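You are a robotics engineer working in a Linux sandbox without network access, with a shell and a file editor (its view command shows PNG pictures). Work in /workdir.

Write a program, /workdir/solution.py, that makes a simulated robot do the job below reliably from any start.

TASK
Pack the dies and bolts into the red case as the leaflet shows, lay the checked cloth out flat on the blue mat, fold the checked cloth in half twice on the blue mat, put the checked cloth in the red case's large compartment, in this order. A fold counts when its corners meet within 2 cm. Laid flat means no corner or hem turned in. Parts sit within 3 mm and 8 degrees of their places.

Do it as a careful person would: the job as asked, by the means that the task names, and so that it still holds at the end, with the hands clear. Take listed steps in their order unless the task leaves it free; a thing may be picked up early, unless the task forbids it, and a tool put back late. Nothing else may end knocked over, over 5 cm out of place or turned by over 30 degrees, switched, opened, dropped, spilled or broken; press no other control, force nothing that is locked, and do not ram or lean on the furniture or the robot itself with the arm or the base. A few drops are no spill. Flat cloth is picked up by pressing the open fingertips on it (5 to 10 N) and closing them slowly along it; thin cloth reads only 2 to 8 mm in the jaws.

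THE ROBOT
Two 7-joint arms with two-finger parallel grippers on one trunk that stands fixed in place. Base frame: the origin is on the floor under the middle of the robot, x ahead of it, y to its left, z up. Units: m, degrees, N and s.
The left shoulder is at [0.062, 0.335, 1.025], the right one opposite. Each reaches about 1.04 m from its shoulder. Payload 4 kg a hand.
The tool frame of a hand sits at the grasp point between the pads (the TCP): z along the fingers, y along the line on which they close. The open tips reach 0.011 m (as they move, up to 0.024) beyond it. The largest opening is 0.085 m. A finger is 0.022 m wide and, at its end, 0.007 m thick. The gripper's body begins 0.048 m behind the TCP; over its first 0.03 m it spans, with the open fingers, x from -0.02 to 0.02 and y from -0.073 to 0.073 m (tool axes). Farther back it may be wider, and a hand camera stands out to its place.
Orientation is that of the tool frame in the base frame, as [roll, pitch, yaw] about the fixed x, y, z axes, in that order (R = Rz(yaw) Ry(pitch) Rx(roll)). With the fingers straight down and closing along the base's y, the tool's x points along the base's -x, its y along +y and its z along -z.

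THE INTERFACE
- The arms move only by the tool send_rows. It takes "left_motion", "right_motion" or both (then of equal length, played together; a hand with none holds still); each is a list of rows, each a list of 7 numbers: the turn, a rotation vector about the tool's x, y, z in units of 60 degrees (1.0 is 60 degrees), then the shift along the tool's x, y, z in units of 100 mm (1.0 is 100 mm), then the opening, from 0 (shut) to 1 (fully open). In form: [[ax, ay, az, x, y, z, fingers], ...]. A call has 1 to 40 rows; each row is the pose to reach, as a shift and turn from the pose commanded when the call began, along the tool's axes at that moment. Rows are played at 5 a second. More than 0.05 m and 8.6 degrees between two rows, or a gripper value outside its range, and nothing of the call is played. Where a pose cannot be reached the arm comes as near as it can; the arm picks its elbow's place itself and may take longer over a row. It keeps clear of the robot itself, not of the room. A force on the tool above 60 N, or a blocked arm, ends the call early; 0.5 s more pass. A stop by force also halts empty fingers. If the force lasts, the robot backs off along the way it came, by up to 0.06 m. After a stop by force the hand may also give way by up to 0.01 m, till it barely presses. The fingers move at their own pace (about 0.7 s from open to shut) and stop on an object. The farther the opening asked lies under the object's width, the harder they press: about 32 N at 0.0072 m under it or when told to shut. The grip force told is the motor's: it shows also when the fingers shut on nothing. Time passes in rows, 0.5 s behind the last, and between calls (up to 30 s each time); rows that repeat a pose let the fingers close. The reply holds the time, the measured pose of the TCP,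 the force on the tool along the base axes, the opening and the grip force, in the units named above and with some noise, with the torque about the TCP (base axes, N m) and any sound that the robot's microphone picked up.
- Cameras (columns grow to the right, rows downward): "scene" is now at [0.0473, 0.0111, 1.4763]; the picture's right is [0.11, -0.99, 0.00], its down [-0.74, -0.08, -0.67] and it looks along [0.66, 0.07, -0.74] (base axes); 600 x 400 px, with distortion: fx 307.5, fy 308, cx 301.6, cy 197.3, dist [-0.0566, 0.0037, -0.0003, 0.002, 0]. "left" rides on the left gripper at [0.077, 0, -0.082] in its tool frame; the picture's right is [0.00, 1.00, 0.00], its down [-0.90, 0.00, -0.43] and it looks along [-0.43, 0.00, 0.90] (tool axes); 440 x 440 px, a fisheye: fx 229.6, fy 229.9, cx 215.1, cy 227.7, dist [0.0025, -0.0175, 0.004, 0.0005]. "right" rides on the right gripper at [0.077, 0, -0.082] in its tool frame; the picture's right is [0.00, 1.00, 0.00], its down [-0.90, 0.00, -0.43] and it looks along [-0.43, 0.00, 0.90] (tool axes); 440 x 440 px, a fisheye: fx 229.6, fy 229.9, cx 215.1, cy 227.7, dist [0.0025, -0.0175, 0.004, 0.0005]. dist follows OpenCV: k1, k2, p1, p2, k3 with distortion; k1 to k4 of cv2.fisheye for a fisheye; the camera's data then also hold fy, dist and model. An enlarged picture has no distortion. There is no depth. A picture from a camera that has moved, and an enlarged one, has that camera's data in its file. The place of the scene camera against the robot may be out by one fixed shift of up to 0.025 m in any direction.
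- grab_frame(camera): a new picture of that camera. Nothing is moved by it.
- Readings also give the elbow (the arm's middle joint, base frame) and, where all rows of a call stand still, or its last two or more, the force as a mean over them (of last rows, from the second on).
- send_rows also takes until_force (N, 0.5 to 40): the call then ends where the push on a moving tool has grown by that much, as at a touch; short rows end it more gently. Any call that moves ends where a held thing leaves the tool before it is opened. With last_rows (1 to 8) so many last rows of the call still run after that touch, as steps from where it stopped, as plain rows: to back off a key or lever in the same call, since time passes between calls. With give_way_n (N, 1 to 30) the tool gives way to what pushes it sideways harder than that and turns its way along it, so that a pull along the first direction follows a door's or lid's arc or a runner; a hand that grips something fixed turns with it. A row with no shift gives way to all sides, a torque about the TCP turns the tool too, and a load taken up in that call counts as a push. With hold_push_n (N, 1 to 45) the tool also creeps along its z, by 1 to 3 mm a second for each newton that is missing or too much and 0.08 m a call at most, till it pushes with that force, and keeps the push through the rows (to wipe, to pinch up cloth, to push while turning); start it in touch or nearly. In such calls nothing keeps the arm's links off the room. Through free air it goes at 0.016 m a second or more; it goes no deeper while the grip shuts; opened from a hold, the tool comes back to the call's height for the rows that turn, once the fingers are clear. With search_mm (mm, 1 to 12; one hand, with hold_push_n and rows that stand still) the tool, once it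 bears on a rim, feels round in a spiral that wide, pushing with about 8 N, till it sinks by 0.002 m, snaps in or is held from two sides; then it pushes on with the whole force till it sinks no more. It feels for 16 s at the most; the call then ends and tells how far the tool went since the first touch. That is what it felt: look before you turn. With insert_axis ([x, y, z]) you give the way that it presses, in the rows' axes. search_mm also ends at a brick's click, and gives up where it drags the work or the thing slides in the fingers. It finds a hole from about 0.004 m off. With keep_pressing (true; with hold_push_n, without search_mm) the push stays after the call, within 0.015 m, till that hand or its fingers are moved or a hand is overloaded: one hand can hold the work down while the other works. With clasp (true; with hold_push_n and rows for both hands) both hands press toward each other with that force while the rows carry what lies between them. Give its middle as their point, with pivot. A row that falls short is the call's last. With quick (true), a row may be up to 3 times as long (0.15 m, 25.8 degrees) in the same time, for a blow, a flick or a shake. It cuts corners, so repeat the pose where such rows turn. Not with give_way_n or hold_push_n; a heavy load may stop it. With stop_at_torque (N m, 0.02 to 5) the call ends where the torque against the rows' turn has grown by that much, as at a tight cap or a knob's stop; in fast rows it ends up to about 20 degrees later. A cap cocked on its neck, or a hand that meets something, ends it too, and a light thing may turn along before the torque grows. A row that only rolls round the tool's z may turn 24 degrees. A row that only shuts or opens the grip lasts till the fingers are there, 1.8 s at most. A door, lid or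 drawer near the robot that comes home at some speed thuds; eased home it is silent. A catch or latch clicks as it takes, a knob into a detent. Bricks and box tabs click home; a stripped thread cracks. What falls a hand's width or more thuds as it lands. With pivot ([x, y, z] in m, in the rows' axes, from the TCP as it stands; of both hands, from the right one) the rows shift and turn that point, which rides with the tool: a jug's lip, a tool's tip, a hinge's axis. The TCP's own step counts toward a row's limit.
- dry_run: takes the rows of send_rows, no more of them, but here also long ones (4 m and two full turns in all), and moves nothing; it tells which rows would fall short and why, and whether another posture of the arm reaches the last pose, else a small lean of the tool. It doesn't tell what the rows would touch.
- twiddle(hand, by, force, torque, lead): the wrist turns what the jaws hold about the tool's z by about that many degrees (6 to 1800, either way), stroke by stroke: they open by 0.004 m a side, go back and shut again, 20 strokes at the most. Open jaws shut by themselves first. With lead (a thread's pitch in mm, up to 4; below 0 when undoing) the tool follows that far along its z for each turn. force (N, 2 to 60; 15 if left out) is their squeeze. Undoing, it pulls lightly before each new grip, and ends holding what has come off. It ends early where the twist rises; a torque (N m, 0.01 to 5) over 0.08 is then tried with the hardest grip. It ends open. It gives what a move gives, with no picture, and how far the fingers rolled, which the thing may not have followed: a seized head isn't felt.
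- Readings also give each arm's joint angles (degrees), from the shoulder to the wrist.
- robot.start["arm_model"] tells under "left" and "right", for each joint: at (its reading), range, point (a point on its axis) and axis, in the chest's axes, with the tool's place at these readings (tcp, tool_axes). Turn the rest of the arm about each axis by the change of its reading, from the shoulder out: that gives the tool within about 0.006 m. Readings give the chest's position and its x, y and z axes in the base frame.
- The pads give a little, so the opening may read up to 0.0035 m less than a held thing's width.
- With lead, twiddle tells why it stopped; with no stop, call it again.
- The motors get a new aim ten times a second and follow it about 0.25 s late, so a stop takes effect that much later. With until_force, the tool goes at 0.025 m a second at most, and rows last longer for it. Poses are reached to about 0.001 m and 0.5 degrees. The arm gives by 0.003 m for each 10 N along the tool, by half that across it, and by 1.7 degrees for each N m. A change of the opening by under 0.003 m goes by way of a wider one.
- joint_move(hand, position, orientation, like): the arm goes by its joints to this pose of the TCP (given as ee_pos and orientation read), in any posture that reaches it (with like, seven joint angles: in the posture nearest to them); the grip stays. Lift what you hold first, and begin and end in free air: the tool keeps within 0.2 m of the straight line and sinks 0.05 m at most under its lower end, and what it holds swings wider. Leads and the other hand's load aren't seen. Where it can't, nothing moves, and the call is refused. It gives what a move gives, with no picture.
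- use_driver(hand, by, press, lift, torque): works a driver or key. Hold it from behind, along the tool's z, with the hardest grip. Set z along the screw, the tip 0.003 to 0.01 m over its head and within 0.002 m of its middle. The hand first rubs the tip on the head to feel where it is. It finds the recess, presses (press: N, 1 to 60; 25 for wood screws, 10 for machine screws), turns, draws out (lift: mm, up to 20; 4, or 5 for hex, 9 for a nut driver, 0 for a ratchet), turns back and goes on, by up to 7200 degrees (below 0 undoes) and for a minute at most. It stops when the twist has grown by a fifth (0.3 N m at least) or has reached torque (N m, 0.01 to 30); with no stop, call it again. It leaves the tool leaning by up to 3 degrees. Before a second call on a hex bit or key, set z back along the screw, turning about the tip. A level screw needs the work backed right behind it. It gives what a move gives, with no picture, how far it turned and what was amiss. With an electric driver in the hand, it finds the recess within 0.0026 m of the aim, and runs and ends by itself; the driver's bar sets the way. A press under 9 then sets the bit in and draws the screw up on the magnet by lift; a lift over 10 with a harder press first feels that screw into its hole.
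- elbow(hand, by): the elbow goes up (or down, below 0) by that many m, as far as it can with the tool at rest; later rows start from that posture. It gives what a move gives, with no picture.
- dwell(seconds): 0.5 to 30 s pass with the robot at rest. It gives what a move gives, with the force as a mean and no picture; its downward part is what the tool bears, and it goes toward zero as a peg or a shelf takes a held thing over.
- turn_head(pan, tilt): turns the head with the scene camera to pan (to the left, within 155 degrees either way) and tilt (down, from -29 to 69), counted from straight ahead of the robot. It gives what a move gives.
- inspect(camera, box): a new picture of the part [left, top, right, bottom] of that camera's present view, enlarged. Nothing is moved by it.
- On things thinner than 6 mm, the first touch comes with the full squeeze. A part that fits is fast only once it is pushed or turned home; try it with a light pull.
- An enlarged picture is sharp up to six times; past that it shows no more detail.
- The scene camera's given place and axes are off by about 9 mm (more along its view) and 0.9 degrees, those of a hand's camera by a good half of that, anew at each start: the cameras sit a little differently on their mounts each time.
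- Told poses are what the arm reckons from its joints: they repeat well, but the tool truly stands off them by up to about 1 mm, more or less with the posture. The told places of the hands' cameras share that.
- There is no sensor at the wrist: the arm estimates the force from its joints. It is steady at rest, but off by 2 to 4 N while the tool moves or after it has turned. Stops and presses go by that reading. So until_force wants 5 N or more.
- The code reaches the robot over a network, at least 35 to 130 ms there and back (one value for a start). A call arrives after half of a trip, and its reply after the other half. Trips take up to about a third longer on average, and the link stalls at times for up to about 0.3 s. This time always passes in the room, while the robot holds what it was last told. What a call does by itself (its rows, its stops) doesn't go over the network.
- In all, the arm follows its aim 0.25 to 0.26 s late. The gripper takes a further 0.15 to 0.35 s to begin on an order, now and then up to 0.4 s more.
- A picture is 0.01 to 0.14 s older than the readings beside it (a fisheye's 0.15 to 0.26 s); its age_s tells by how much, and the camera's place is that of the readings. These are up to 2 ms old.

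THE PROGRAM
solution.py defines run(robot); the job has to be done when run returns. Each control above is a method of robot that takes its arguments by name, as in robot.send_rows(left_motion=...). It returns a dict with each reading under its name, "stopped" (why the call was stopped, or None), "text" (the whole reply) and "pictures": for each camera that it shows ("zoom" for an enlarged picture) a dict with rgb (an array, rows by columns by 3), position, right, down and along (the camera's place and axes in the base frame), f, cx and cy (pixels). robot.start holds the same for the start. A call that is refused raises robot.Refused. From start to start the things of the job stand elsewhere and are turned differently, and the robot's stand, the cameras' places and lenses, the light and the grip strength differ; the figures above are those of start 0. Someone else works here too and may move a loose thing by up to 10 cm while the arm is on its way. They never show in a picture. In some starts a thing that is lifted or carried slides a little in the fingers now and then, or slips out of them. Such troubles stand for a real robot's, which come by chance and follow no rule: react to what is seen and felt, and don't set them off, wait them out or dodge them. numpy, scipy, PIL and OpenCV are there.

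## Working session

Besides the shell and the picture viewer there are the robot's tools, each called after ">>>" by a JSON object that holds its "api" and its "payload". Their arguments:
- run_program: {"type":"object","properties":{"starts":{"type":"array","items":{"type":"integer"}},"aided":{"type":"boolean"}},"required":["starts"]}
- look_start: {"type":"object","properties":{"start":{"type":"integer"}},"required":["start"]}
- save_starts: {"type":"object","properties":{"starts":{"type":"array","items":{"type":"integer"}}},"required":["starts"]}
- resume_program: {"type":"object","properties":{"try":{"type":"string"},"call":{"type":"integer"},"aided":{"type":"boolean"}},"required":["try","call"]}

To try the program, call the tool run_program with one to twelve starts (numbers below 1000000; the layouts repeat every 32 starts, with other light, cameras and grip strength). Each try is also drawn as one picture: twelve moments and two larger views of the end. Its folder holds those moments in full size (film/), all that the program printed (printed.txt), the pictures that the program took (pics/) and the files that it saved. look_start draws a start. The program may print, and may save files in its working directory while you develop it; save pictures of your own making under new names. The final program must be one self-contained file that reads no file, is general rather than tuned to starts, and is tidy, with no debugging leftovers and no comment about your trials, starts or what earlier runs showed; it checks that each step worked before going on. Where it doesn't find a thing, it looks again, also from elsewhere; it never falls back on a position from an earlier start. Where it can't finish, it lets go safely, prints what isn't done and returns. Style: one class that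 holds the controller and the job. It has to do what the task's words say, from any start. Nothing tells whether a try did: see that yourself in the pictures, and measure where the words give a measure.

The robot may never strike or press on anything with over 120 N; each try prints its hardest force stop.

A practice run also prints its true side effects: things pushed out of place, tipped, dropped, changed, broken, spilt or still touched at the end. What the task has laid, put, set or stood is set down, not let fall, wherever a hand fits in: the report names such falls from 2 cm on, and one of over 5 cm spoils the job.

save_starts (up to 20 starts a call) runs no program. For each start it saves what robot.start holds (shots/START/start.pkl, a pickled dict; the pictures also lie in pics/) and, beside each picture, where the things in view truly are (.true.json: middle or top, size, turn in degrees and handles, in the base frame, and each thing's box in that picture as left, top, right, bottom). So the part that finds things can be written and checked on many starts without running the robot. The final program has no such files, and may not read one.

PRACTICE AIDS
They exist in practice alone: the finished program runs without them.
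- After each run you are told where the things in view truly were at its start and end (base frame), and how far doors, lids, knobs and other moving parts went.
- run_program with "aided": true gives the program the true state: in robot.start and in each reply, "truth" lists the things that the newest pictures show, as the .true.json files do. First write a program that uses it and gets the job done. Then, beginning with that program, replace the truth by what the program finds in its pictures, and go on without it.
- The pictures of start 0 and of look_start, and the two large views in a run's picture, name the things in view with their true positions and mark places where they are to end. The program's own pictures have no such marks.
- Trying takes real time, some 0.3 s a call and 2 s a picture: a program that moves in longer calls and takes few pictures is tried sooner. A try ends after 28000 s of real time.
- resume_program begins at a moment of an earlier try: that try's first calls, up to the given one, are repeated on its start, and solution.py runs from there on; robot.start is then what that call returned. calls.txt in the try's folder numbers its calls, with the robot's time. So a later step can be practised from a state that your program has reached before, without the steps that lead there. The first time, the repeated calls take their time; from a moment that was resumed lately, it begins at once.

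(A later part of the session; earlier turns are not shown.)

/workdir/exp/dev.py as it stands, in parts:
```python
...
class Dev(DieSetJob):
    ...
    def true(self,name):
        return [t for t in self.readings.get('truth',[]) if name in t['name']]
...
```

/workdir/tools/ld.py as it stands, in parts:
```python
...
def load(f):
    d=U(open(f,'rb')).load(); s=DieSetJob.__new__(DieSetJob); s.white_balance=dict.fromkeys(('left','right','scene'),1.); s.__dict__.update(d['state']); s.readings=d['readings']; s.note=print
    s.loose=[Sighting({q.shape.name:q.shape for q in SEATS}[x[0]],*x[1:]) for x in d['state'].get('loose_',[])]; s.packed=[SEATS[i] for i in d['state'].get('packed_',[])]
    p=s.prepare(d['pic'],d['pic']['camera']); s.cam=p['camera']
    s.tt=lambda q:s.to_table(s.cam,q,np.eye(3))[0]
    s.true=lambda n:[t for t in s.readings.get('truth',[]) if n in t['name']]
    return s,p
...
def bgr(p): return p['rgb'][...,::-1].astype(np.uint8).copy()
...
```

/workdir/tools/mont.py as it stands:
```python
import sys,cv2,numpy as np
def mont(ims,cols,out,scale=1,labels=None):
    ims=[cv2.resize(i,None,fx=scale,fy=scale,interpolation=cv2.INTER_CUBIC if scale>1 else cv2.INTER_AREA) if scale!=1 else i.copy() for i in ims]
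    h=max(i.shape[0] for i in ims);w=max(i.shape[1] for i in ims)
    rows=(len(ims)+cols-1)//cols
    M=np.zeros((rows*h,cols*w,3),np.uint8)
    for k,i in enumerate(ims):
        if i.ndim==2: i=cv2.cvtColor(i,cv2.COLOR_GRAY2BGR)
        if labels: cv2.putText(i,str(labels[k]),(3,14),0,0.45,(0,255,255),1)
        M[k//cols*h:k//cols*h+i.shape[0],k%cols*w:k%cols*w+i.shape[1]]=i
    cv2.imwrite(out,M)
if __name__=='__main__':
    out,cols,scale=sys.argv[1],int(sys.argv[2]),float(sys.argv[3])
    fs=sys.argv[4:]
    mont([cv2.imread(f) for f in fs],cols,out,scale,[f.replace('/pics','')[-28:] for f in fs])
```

```bash
cd /workdir; for s in 94 67; do grep -E "CLOSE|SURVEY|MOVE|HOLD|TROUBLE|left the tool|LOWER" runs/031_start$s/log.txt | sed -E 's/ [0-9]+s [0-9]+r\]/]/; s/ +/ /g; s/0\.([0-9]{3})[0-9]/.\1/g; s/0\./\./g; s/send_rows.*(stopped|row [0-9]+).*left the tool.*/LEFT/; s/(MOVE [a-z ]+[0-9.]+ [a-z]+).*(True|False)/\1 \2/; s/SURVEY.*; ([^;]*;)$/SURVEY \1/' | cut -c1-120 | awk -v s=$s '{n=substr($1,2)+0} (s==94&&n>75&&n<175)||(s==67&&n>135&&n<255)'; done
```

```text
[76] LOWER [-.000 .000 .000]
[78] MOVE medium socket die 5.0 left False
[80] CLOSE medium socket die [.065 .134 .002 ] [. . 1.] [.7]
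[87] LOWER [ .000 -.000 .000]
[88] MOVE medium socket die 6.0 right True
[90] CLOSE medium socket die [-.090 -.048 .002 ] [. . 1.] [.68]
[96] HOLD [-.000 .000 .000] [ . -.7 . ] .65
[101] LOWER [ .000 -.000 .001]
[103] MOVE large socket die 65.0 left False
[105] CLOSE large socket die [-.147 .375 . ] [. . 1.] [.74]
[110] LEFT
[116] SURVEY large socket die [-.115 .121 . ] .74;
[116] MOVE large socket die 9.0 right True
[118] CLOSE large socket die [-.114 .121 .002 ] [. . 1.] [.68]
[124] HOLD [-.000 .000 .001] [ . -.7 . ] .67
[129] LOWER [ .000 -.000 .002]
[131] MOVE small spigot die 5.0 left False
[133] CLOSE small spigot die [.045 .221 . ] [. . 1.] [.61]
[138] LEFT
[144] SURVEY small spigot die [.043 .205 .019] [ . . -1.] .54;
[144] MOVE small spigot die 319.0 left False
[146] CLOSE small spigot die [.049 .204 .019 ] [ . . -1.] [.33, .22, .19, .11, .14]
[150] SURVEY small spigot die [-.015 .264 .019] [ . . -1.] .49;
[150] MOVE small spigot die 356.0 left False
[152] CLOSE small spigot die [-.013 .262 . ] [. . 1.] [.18, .3, .16, .18, .26]
[156] SURVEY small spigot die [.041 .209 .02 ] [ . . -1.] .46;
[156] MOVE small spigot die 333.0 right False
[158] CLOSE small spigot die [.048 .206 .019] [ . . -1.] [.34, .22, .18, .12, .18]
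[162] SURVEY small spigot die [ .045 .205 -.003] .40;
[162] MOVE small spigot die 64.0 left False
[164] CLOSE bolt [.053 .203 . ] [. . 1.] [.19, .19, .21, .17, .25]
[168] SURVEY small spigot die [.041 .205 .003] .37;
[168] MOVE small spigot die 63.0 left False
[170] CLOSE bolt [.053 .205 . ] [. . 1.] [.15, .17, .18, .14, .22]
[174] SURVEY small spigot die [.059 .207 .01 ] [-1. -.3 -.1] .41;
[174] MOVE small spigot die 137.0 left False
[147] SURVEY large spigot die [-.039 -.119 -.001] .63;
[147] MOVE large spigot die 15.0 right True
[149] CLOSE large spigot die [-.038 -.117 .002 ] [. . 1.] [.5]
[160] HOLD [ .003 .000 -.002] [-. 16.6 -. ] .16
[167] LOWER [-.000 .000 -.004]
[174] MOVE large spigot die 18.0 right True
[176] CLOSE large spigot die [-.091 -.009 .002 ] [. . 1.] [.21, .22, .18]
[180] SURVEY large spigot die [-.105 -.015 .029] [ . . -1.] .39;
[180] MOVE large spigot die 269.0 right False
[182] CLOSE large spigot die [-.096 -.011 .002 ] [. . 1.] [.25, .29, .15]
[186] SURVEY large spigot die [-.209 -.135 .015] [ 1. . -.1] .36;
[186] MOVE large spigot die 13.0 right False
[188] CLOSE bolt [-.210 -.137 . ] [. . 1.] [.07, .08, .13]
[192] SURVEY large spigot die [-.104 -.017 .005] .48;
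[192] MOVE large spigot die 22.0 right True
[194] CLOSE large spigot die [-.096 -.018 .002 ] [. . 1.] [.17, .16, .11]
[198] SURVEY large spigot die [-.102 -.015 .005] .48;
[198] MOVE large spigot die 12.0 right True
[200] CLOSE large spigot die [-.094 -.007 .002 ] [. . 1.] [.19, .19, .15]
[204] SURVEY large spigot die [-.208 .133 .015] [ 1. . -.1] .48;
[204] MOVE large spigot die 30.0 right False
[206] CLOSE large spigot die [-.203 .14 .014] [ .991 .033 -.122] [.13, .09, .11]
[210] SURVEY large spigot die [-.181 -.008 .015] [-1. . -.1] .49;
[210] MOVE large spigot die 232.0 left False
[212] CLOSE large spigot die [-.179 -.010 .002 ] [. . 1.] [.08, .12, .08]
[218] SURVEY large spigot die [-.111 -.022 .017] [ .9 .5 -.1] .42;
[218] MOVE large spigot die 148.0 right False
[220] CLOSE large spigot die [-.118 -.024 .016] [ .834 .536 -.122] [.32, .18, .11]
[224] SURVEY large spigot die [-.21 -.103 .015] [ 1. . -.1] .36;
[224] MOVE large spigot die 133.0 right False
[226] CLOSE bolt [-.211 -.112 . ] [. . 1.] [.06, .07, .19]
[226] TROUBLE the large spigot die does not go into its place
[248] SURVEY bolt [-.045 .214 -. ] .46;
```

```bash
cd /workdir/tools; cat > t26.py <<'E'
from ld import *
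ims=[];lab=[]
for st,n,name in ((94,146,'small spigot'),(94,158,'small spigot'),(67,160,'large spigot'),(67,176,'large spigot'),(67,220,'large spigot')):
    s,p=load(f'/workdir/runs/031_start{st}/p{n:03d}.pkl'); t=s.true(name)
    print(st,n,t and {k:(s.tt(v).round(4) if k=='centre' else v) for k,v in t[0].items() if k not in('name','box','size')})
    ims.append(cv2.resize(bgr(p),(300,300))); lab.append(f'{st} {n}')
mont(ims,5,'/workdir/view/a.png',1,lab)
E
python3 t26.py; cat ../src/07_shapes.py; sed -n '/def support/,/def find_/p' ../src/20_vision.py | head -60
```

```text
94 146 {'centre': array([0.0471, 0.2048, 0.0114]), 'yaw': -15.0, 'tilt': 100, 'foot_top_z': [0.734, 0.769]}
94 158 {'centre': array([0.0464, 0.2071, 0.0115]), 'yaw': -15.0, 'tilt': 100, 'foot_top_z': [0.734, 0.769]}
67 160 {'centre': array([-0.0157, -0.3259,  0.0584]), 'yaw': -172.0, 'tilt': 98, 'foot_top_z': [0.771, 0.824]}
67 176 {'centre': array([-0.1001, -0.0132,  0.0194]), 'yaw': -93.0, 'tilt': 97, 'foot_top_z': [0.733, 0.786]}
67 220 {'centre': array([-0.1001, -0.0132,  0.0194]), 'yaw': -93.0, 'tilt': 97, 'foot_top_z': [0.733, 0.786]}


def contour_of(shape, base, axis, eye):
    """Points on a turned shape's edges that show from a camera's place, and the edges' directions."""
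    aside = unit(np.cross(axis, eye - base))
    plane = np.array([aside, np.cross(axis, aside)])
    points, tangents, rims = [], [], list(shape.rims)
    for radius, low, high in shape.drums:
        rims += [(radius, low), (radius, high)]
        heights, sides = combinations(np.arange(low + 0.001, high, 0.002), (-1, 1)).T
        points.append(np.outer(heights, axis) + np.outer(sides * radius, aside))
        tangents.append(np.tile(axis * 0.002, (len(heights), 1)))
    for radius, height in rims:
        angles = np.arange(0, 360, np.degrees(0.002 / radius))
        points.append(height * axis + radius * direction(angles) @ plane)
        tangents.append(0.002 * direction(angles + 90) @ plane)
    points, tangents = np.vstack(points), np.vstack(tangents)
    rays = points + np.arange(0.002, 0.045, 0.003)[:, None, None] * unit(eye - base - points)
    heights, radii = rays @ axis, length(rays @ plane.T)
    solid = np.any([(radii < radius - 1e-4) & (low < heights) & (heights < high)
                    for radius, low, high in shape.drums], axis=0)
    shows = ~(solid & ((radii > shape.bore[0]) | (heights < shape.bore[1]))).any(0)
    return base + points[shows], tangents[shows]


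def edge_map(rgb, blur):
    """For each pixel how clearly an edge runs through it, as a vector at twice the edge's angle."""
    shade = np.dstack([np.log(rgb + 25), 5 * blueness(rgb).clip(-0.07, 0.15)]).astype(np.float32)
    shade = cv2.GaussianBlur(shade, (0, 0), blur)
    down, right = np.gradient(shade, axis=(0, 1))
    steep = np.sqrt((down ** 2 + right ** 2).sum(-1)) + 1e-6
    scale = steep * (cv2.dilate(steep, disc(round(1.5 * blur))) + 0.04 / blur)
    return np.dstack([(down ** 2 - right ** 2).sum(-1), -2 * (down * right).sum(-1)]) / scale[..., None]


def along_lines(*lines):
    """Points every 2 mm along some lines, each given by its corners, and the lines' directions."""
    points, tangents = [], []
    for first, last in (pair for corners in lines for pair in itertools.pairwise(np.array(corners))):
        count = round(length(last - first) / 0.002)
        points.append(np.linspace(first, last, 2 * count + 1)[1::2])
        tangents.append(np.tile((last - first) / count, (count, 1)))
    return np.vstack(points), np.vstack(tangents)


def twists(shifts=(), turns=()):
    """Rows (shift, rotation vector) from some shifts, and some turns in degrees."""
    return np.array([(*shift, 0, 0, 0) for shift in shifts]
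                    + [(0, 0, 0, *np.radians(turn)) for turn in turns])
    def support(self, picture, points, tangents, blur):
        """How well the picture's edges bear out a contour, or each of a stack of contours."""
        if blur not in picture["edges"]:
            picture["edges"][blur] = edge_map(picture["rgb"] * self.white_balance[picture["camera"]], blur)
        pixels = self.project(picture, points)
        along = self.project(picture, points + 0.1 * tangents) - pixels
        edges = np.nan_to_num(sample(picture["edges"][blur], pixels))
        fits = (edges * direction(2 * bearing(along))).sum(-1)
        return (fits * length(along)).sum(-1) / length(along).sum(-1)

    def match(self, pictures, contours, pivot, freedoms, blur=1.2, stiffness=0.0):
        """The shift, and the turn about a pivot, that lay contours best on their pictures' edges.

        Each freedom is a twist that may be taken up to once either way.  Also returns the support."""
        best, spread = np.zeros(len(freedoms)), np.eye(len(freedoms)) * 0.35
        for count in (200 * len(freedoms), *[40 * len(freedoms)] * (2 + len(freedoms))):
            tries = np.vstack([best, self.chance.multivariate_normal(best, spread, count)]).clip(-1, 1)
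            shifts, turns = np.split(tries @ freedoms, 2, axis=1)
            turning = Rotation.from_rotvec(-turns).as_matrix()
            scores = np.mean([
                self.support(picture, (points - pivot) @ turning + pivot + shifts[:, None],
                             tangents @ turning, blur)
                for picture, (points, tangents) in zip(pictures, contours)], axis=0)
            order = np.argsort(stiffness * length(tries) - scores)[:len(tries) // 12]
            best = tries[order[0]]
            spread = (tries[order] - best).T @ (tries[order] - best) / len(order) / 2
        return shifts[order[0]], Rotation.from_rotvec(turns[order[0]]), scores[order[0]]

    # ------------------------------------------------------------------ the workplace

    def find_mat(self, pictures):
```

View /workdir/view/a.png

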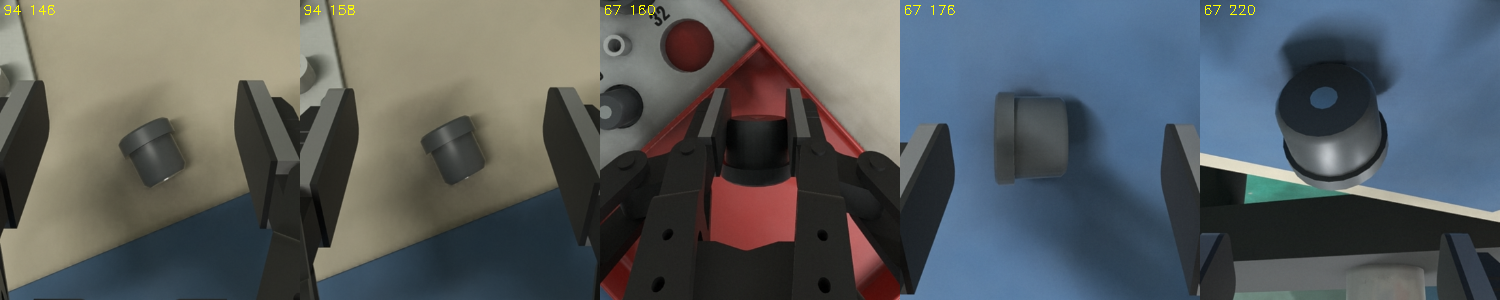

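```bash
cd /workdir && wc -l src/* && cat src/00_head.py src/05_helpers.py src/07_shapes.py
```

```text
   107 src/00_head.py
   134 src/05_helpers.py
    49 src/07_shapes.py
   286 src/10_arm.py
   253 src/20_vision.py
   210 src/30_see.py
   289 src/35_pack.py
   627 src/40_cloth.py
    39 src/90_run.py
  1994 total
"""Packs the die set into the red case, then spreads, folds and stows the checked cloth.

Places are given in the table frame: its origin lies on the table top under the middle of
the blue mat, x points away from the robot, y to the left and z up.  A hand's pose is the
vector (x, y, z, heading, pitch, roll, gap): the camera's side of the hand faces the
heading, the fingers lean toward it by the pitch, and the gap is the opening asked for.
"""

import contextlib
import itertools
import re
from collections import namedtuple

import cv2
import numpy as np
from scipy import ndimage
from scipy.optimize import least_squares
from scipy.spatial.transform import Rotation

HANDS = ("left", "right")
X, Y, Z, HEADING, PITCH, ROLL, GAP = range(7)
UP = np.array([0.0, 0.0, 1.0])
# A rectangle's corners: far left, near left, near right, far right.
CORNERS = np.array([(1, 1), (-1, 1), (-1, -1), (1, -1)])
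OPEN = 0.085
WRIST_BACK = 0.312
EASY_REACH = 0.68
FINGER_WIDTH = 0.022
PAD = (0.007, 0.0375)
USUAL_TABLE_HEIGHT = 0.74
MAT_HALF = np.array([0.183, 0.178])
MAT_TOP = 0.002
MAT_COLOUR = np.array([73, 101, 130])

# Balls that cover a hand, in its tool frame: x, y, y per unit of gap, z, z per unit of the
# fingertips' reach, radius.  The first FINGER_BALLS of them are the fingers' ends.
HAND_BALLS = np.array(
    [(x, side * 0.004, side * 0.5, z, 1, 0.005) for side in (-1, 1)
     for x in (-0.007, 0, 0.007) for z in (-0.004, -0.013)]
    + [(x, side * 0.007, side * 0.5, z, 1, 0.008) for side in (-1, 1)
       for x in (-0.005, 0.005) for z in (-0.024, -0.035)]
    + [ball for side in (-1, 1) for ball in (
        (0, side * 0.014, side * 0.5, -0.050, 1, 0.016),
        (0, side * 0.030, side * 0.35, -0.056, 0.5, 0.020),
        (0, side * 0.042, side * 0.15, -0.072, 0, 0.020),
        (0.055, side * 0.028, 0, -0.155, 0, 0.026))]
    + [(0, 0, 0, -0.075, 0, 0.032), (0, 0, 0, -0.11, 0, 0.043), (0, 0, 0, -0.16, 0, 0.047),
       (0, 0, 0, -0.21, 0, 0.047), (0, 0, 0, -0.26, 0, 0.05), (0.079, 0, 0, -0.093, 0, 0.028)])
FINGER_BALLS = 20
ARM_RADII = np.concatenate([HAND_BALLS[:, -1], np.full(11, 0.06)])
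ELBOW_BALL = -6

# A turned part as it stands: its drums (radius, from height, to height), its bore (radius,
# height of the floor) and further circles that show on it (radius, height).
Shape = namedtuple("Shape", "name radius height drums bore rims")
# A part as seen: the middle of its lower end, its axis, and how well the pictures bore it out.
Sighting = namedtuple("Sighting", "shape base axis support")
# A part's place, from the case's middle, with the radius and the height of the hole's mouth.
Seat = namedtuple("Seat", "shape place radius height")

# The die set as the leaflet shows it, and in its order.
DIE_SIZES = (("small", 0.010, 0.022, 0.0628), ("medium", 0.0125, 0.024, 0.0107),
             ("large", 0.016, 0.027, -0.0517))
BOLT = Shape("bolt", 0.0065, 0.043, ((0.0038, 0, 0.035), (0.0065, 0.035, 0.0424)), (0, 0),
             ((0.0059, 0.043), (0.0033, 0.043)))
SEATS = (
    [Seat(Shape(f"{size} socket die", r + 0.005, h, ((r + 0.005, 0, h),), (r, 0.0065),
                ((r, h - 0.0005), (0.00425, 0.0065))), (0.1195, y), r + 0.006, 0.014)
     for size, r, h, y in DIE_SIZES]
    + [Seat(Shape(f"{size} spigot die", r + 0.002, h, ((r + 0.002, 0, 0.007), (r, 0.007, h - 0.0034)),
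                  (0, 0), ((r - 0.002, h), (0.00425, h))), (0.0604, y), r + 0.003, 0.014)
       for size, r, h, y in DIE_SIZES]
    + [Seat(BOLT, (0.0905, y), 0.0046, 0.023) for y in (-0.019, 0.038)])
SHAPES = list(dict.fromkeys(seat.shape for seat in SEATS))
CASE_HALF = np.array([0.155, 0.093])
CASE_HEIGHT = 0.024
CASE_FLOOR = 0.004
BUSH_RADIUS = 0.0075
DIVIDER = 0.026
COMPARTMENT = np.array([-0.063, 0.0])
# Where the hands look for loose things: on the mat, and on the table's free side.
SEARCH_SPOTS = np.array([(-0.05, 0.3), (-0.05, 0.09), (0.07, 0.27), (-0.04, -0.1), (0.07, 0.0)])

CLOTH_SIDE = 0.265
LAYER = 0.002
# How far the first red lines run from a hem.
LINES = np.array([0.029, 0.0635, 0.098])
CLOTH_PLACE = np.array([-0.015, 0.0])
CLOTH_ROOM = np.array([0.15, 0.16])
CREASE_PLACE = np.array([-0.015, 0.0])
PINCH_GAP = 0.03
SCOOP_GAP = 0.052
SCOOP_PUSH = 14
SCOOP_TILT = 2.5
# So much of the cloth's edge is taken up between the fingers by a scoop.
HEM = 0.042
# Fingers on cloth always lean a little: their edges take it along, where flat ends would slide.
LEANS = (-24, -18, -12, *range(12, 66, 6))
MAP_STEP = 0.001
MAP_HALF = MAT_HALF - 0.004

# A tip of the cloth's outline: where it is, the heading into the cloth, the angle between
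# its sides, and whether it is one of the cloth's own corners.
Tip = namedtuple("Tip", "point inward angle corner")
# The cloth as seen on the mat: maps of how deep a spot lies within it and of its red
# lines, its outline (anticlockwise), its area and its tips.
Cloth = namedtuple("Cloth", "depth lines outline area tips")

def direction(degrees):
    """Level unit vectors (x, y) for headings."""
    angle = np.radians(degrees)
    return np.stack([np.cos(angle), np.sin(angle)], axis=-1)


def bearing(vector):
    """Headings of level vectors."""
    vector = np.asarray(vector)
    return np.degrees(np.arctan2(vector[..., 1], vector[..., 0]))


def wrap(degrees, period=360.0):
    """Angles brought within half a period of zero."""
    return (degrees + period / 2) % period - period / 2


def length(vector):
    return np.linalg.norm(vector, axis=-1)


def unit(vector):
    return vector / np.maximum(length(vector), 1e-12)[..., None]


def turned(points, degrees):
    """Level points turned about the origin."""
    cos, sin = direction(degrees)
    return np.asarray(points) @ np.array([[cos, sin], [-sin, cos]])


def at_height(points, z):
    """Level points given a height."""
    points = np.asarray(points, float)
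    return np.stack(np.broadcast_arrays(points[..., 0], points[..., 1], z), axis=-1)


def combinations(*values):
    """Every combination of the given values, one to a row."""
    return np.array(list(itertools.product(*values)), float)


def tool_axes(pose):
    """The tool's axes (columns) of a pose, or of rows of poses."""
    angles = np.stack([180 + pose[..., ROLL], -pose[..., PITCH], pose[..., HEADING]], axis=-1)
    return Rotation.from_euler("xyz", angles, degrees=True).as_matrix()


def poses_from(places, rotations, gap):
    """Rows of poses from TCP places and the tool's rotations."""
    roll, pitch, heading = rotations.as_euler("xyz", degrees=True).T
    return np.column_stack([places, heading, -pitch, wrap(roll - 180), np.full(len(places), gap)])


def changed(pose, by=(0, 0, 0), z=None, gap=None):
    """A copy of a pose (or rows of poses): shifted, at another height or with another gap."""
    pose = np.array(pose, float)
    pose[..., :3] += by
    if z is not None:
        pose[..., Z] = z
    if gap is not None:
        pose[..., GAP] = gap
    return pose


def tip_reach(gap):
    """How far the fingertips stand beyond the TCP: they swing on links as they open."""
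    return np.sqrt(0.0572 ** 2 - (gap / 2 - 0.006) ** 2) - 0.0332


def tips_middle(pose):
    return pose[:3] + tool_axes(pose)[:, 2] * tip_reach(pose[GAP])


def sample(image, pixels):
    """Image values at fractional pixels (column, row); NaN outside the image."""
    flat = np.nan_to_num(pixels.reshape(-1, 2), nan=-9).astype(np.float32)
    rows = np.pad(flat, ((0, -len(flat) % 1024), (0, 0))).reshape(-1, 1024, 2)
    values = cv2.remap(image, rows, None, cv2.INTER_LINEAR, borderValue=(np.nan,) * 4)
    depth = image.shape[2:]
    return values.reshape(-1, *depth)[:len(flat)].reshape(pixels.shape[:-1] + depth)


def blueness(rgb):
    return (rgb[..., 2] - rgb[..., 0]) / (rgb[..., 2] + rgb[..., 0] + 12)


def redness(rgb):
    return (rgb[..., 0] - rgb[..., 1]) / (rgb[..., 0] + rgb[..., 1] + 12)


def is_mat(rgb):
    return (blueness(rgb) > 0.16) & (rgb[..., 2] > 1.1 * rgb[..., 1])


def is_steel(rgb):
    return np.abs(blueness(rgb) - 0.05) < 0.09


def disc(radius):
    return cv2.getStructuringElement(cv2.MORPH_ELLIPSE, (2 * radius + 1, 2 * radius + 1))


def largest_patch(mask):
    """The largest connected part of a mask."""
    labels, count = ndimage.label(mask)
    return labels == 1 + np.argmax(np.bincount(labels.ravel())[1:]) if count else mask > 0


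def level_grid(centre, half, step):
    """Level points that cover a rectangle: x grows along the rows' index, y along the columns'."""
    spans = [np.arange(-h, h + step / 2, step) for h in np.broadcast_to(half, 2)]
    return np.stack(np.meshgrid(*spans, indexing="ij"), axis=-1) + np.asarray(centre)[:2]


def on_map(image, points):
    """The values of a map of the mat at level points; zero off the mat."""
    return np.nan_to_num(sample(image, ((points + MAP_HALF) / MAP_STEP)[..., ::-1]))


def touching(points, headings, pitches, rolls, gap):
    """Rows of poses with the fingertips' middle over the points, their lowest edge at that height."""
    poses = np.column_stack(np.broadcast_arrays(0, 0, 0, headings, pitches, rolls, gap)).astype(float)
    axes = tool_axes(poses)
    poses[:, :3] = points - axes[:, :, 2] * tip_reach(gap)
    poses[:, Z] += np.abs(axes[:, 2, :2]) @ (0.01, gap / 2 + 0.007)
    return poses


def fingertips(pose):
    """The point under the fingertips' middle, at the height of their lowest edge."""
    return pose[:3] - touching(np.zeros(3), *pose[HEADING:])[0, :3]



def contour_of(shape, base, axis, eye):
    """Points on a turned shape's edges that show from a camera's place, and the edges' directions."""
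    aside = unit(np.cross(axis, eye - base))
    plane = np.array([aside, np.cross(axis, aside)])
    points, tangents, rims = [], [], list(shape.rims)
    for radius, low, high in shape.drums:
        rims += [(radius, low), (radius, high)]
        heights, sides = combinations(np.arange(low + 0.001, high, 0.002), (-1, 1)).T
        points.append(np.outer(heights, axis) + np.outer(sides * radius, aside))
        tangents.append(np.tile(axis * 0.002, (len(heights), 1)))
    for radius, height in rims:
        angles = np.arange(0, 360, np.degrees(0.002 / radius))
        points.append(height * axis + radius * direction(angles) @ plane)
        tangents.append(0.002 * direction(angles + 90) @ plane)
    points, tangents = np.vstack(points), np.vstack(tangents)
    rays = points + np.arange(0.002, 0.045, 0.003)[:, None, None] * unit(eye - base - points)
    heights, radii = rays @ axis, length(rays @ plane.T)
    solid = np.any([(radii < radius - 1e-4) & (low < heights) & (heights < high)
                    for radius, low, high in shape.drums], axis=0)
    shows = ~(solid & ((radii > shape.bore[0]) | (heights < shape.bore[1]))).any(0)
    return base + points[shows], tangents[shows]


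def edge_map(rgb, blur):
    """For each pixel how clearly an edge runs through it, as a vector at twice the edge's angle."""
    shade = np.dstack([np.log(rgb + 25), 5 * blueness(rgb).clip(-0.07, 0.15)]).astype(np.float32)
    shade = cv2.GaussianBlur(shade, (0, 0), blur)
    down, right = np.gradient(shade, axis=(0, 1))
    steep = np.sqrt((down ** 2 + right ** 2).sum(-1)) + 1e-6
    scale = steep * (cv2.dilate(steep, disc(round(1.5 * blur))) + 0.04 / blur)
    return np.dstack([(down ** 2 - right ** 2).sum(-1), -2 * (down * right).sum(-1)]) / scale[..., None]


def along_lines(*lines):
    """Points every 2 mm along some lines, each given by its corners, and the lines' directions."""
    points, tangents = [], []
    for first, last in (pair for corners in lines for pair in itertools.pairwise(np.array(corners))):
        count = round(length(last - first) / 0.002)
        points.append(np.linspace(first, last, 2 * count + 1)[1::2])
        tangents.append(np.tile((last - first) / count, (count, 1)))
    return np.vstack(points), np.vstack(tangents)


def twists(shifts=(), turns=()):
    """Rows (shift, rotation vector) from some shifts, and some turns in degrees."""
    return np.array([(*shift, 0, 0, 0) for shift in shifts]
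                    + [(0, 0, 0, *np.radians(turn)) for turn in turns])
```

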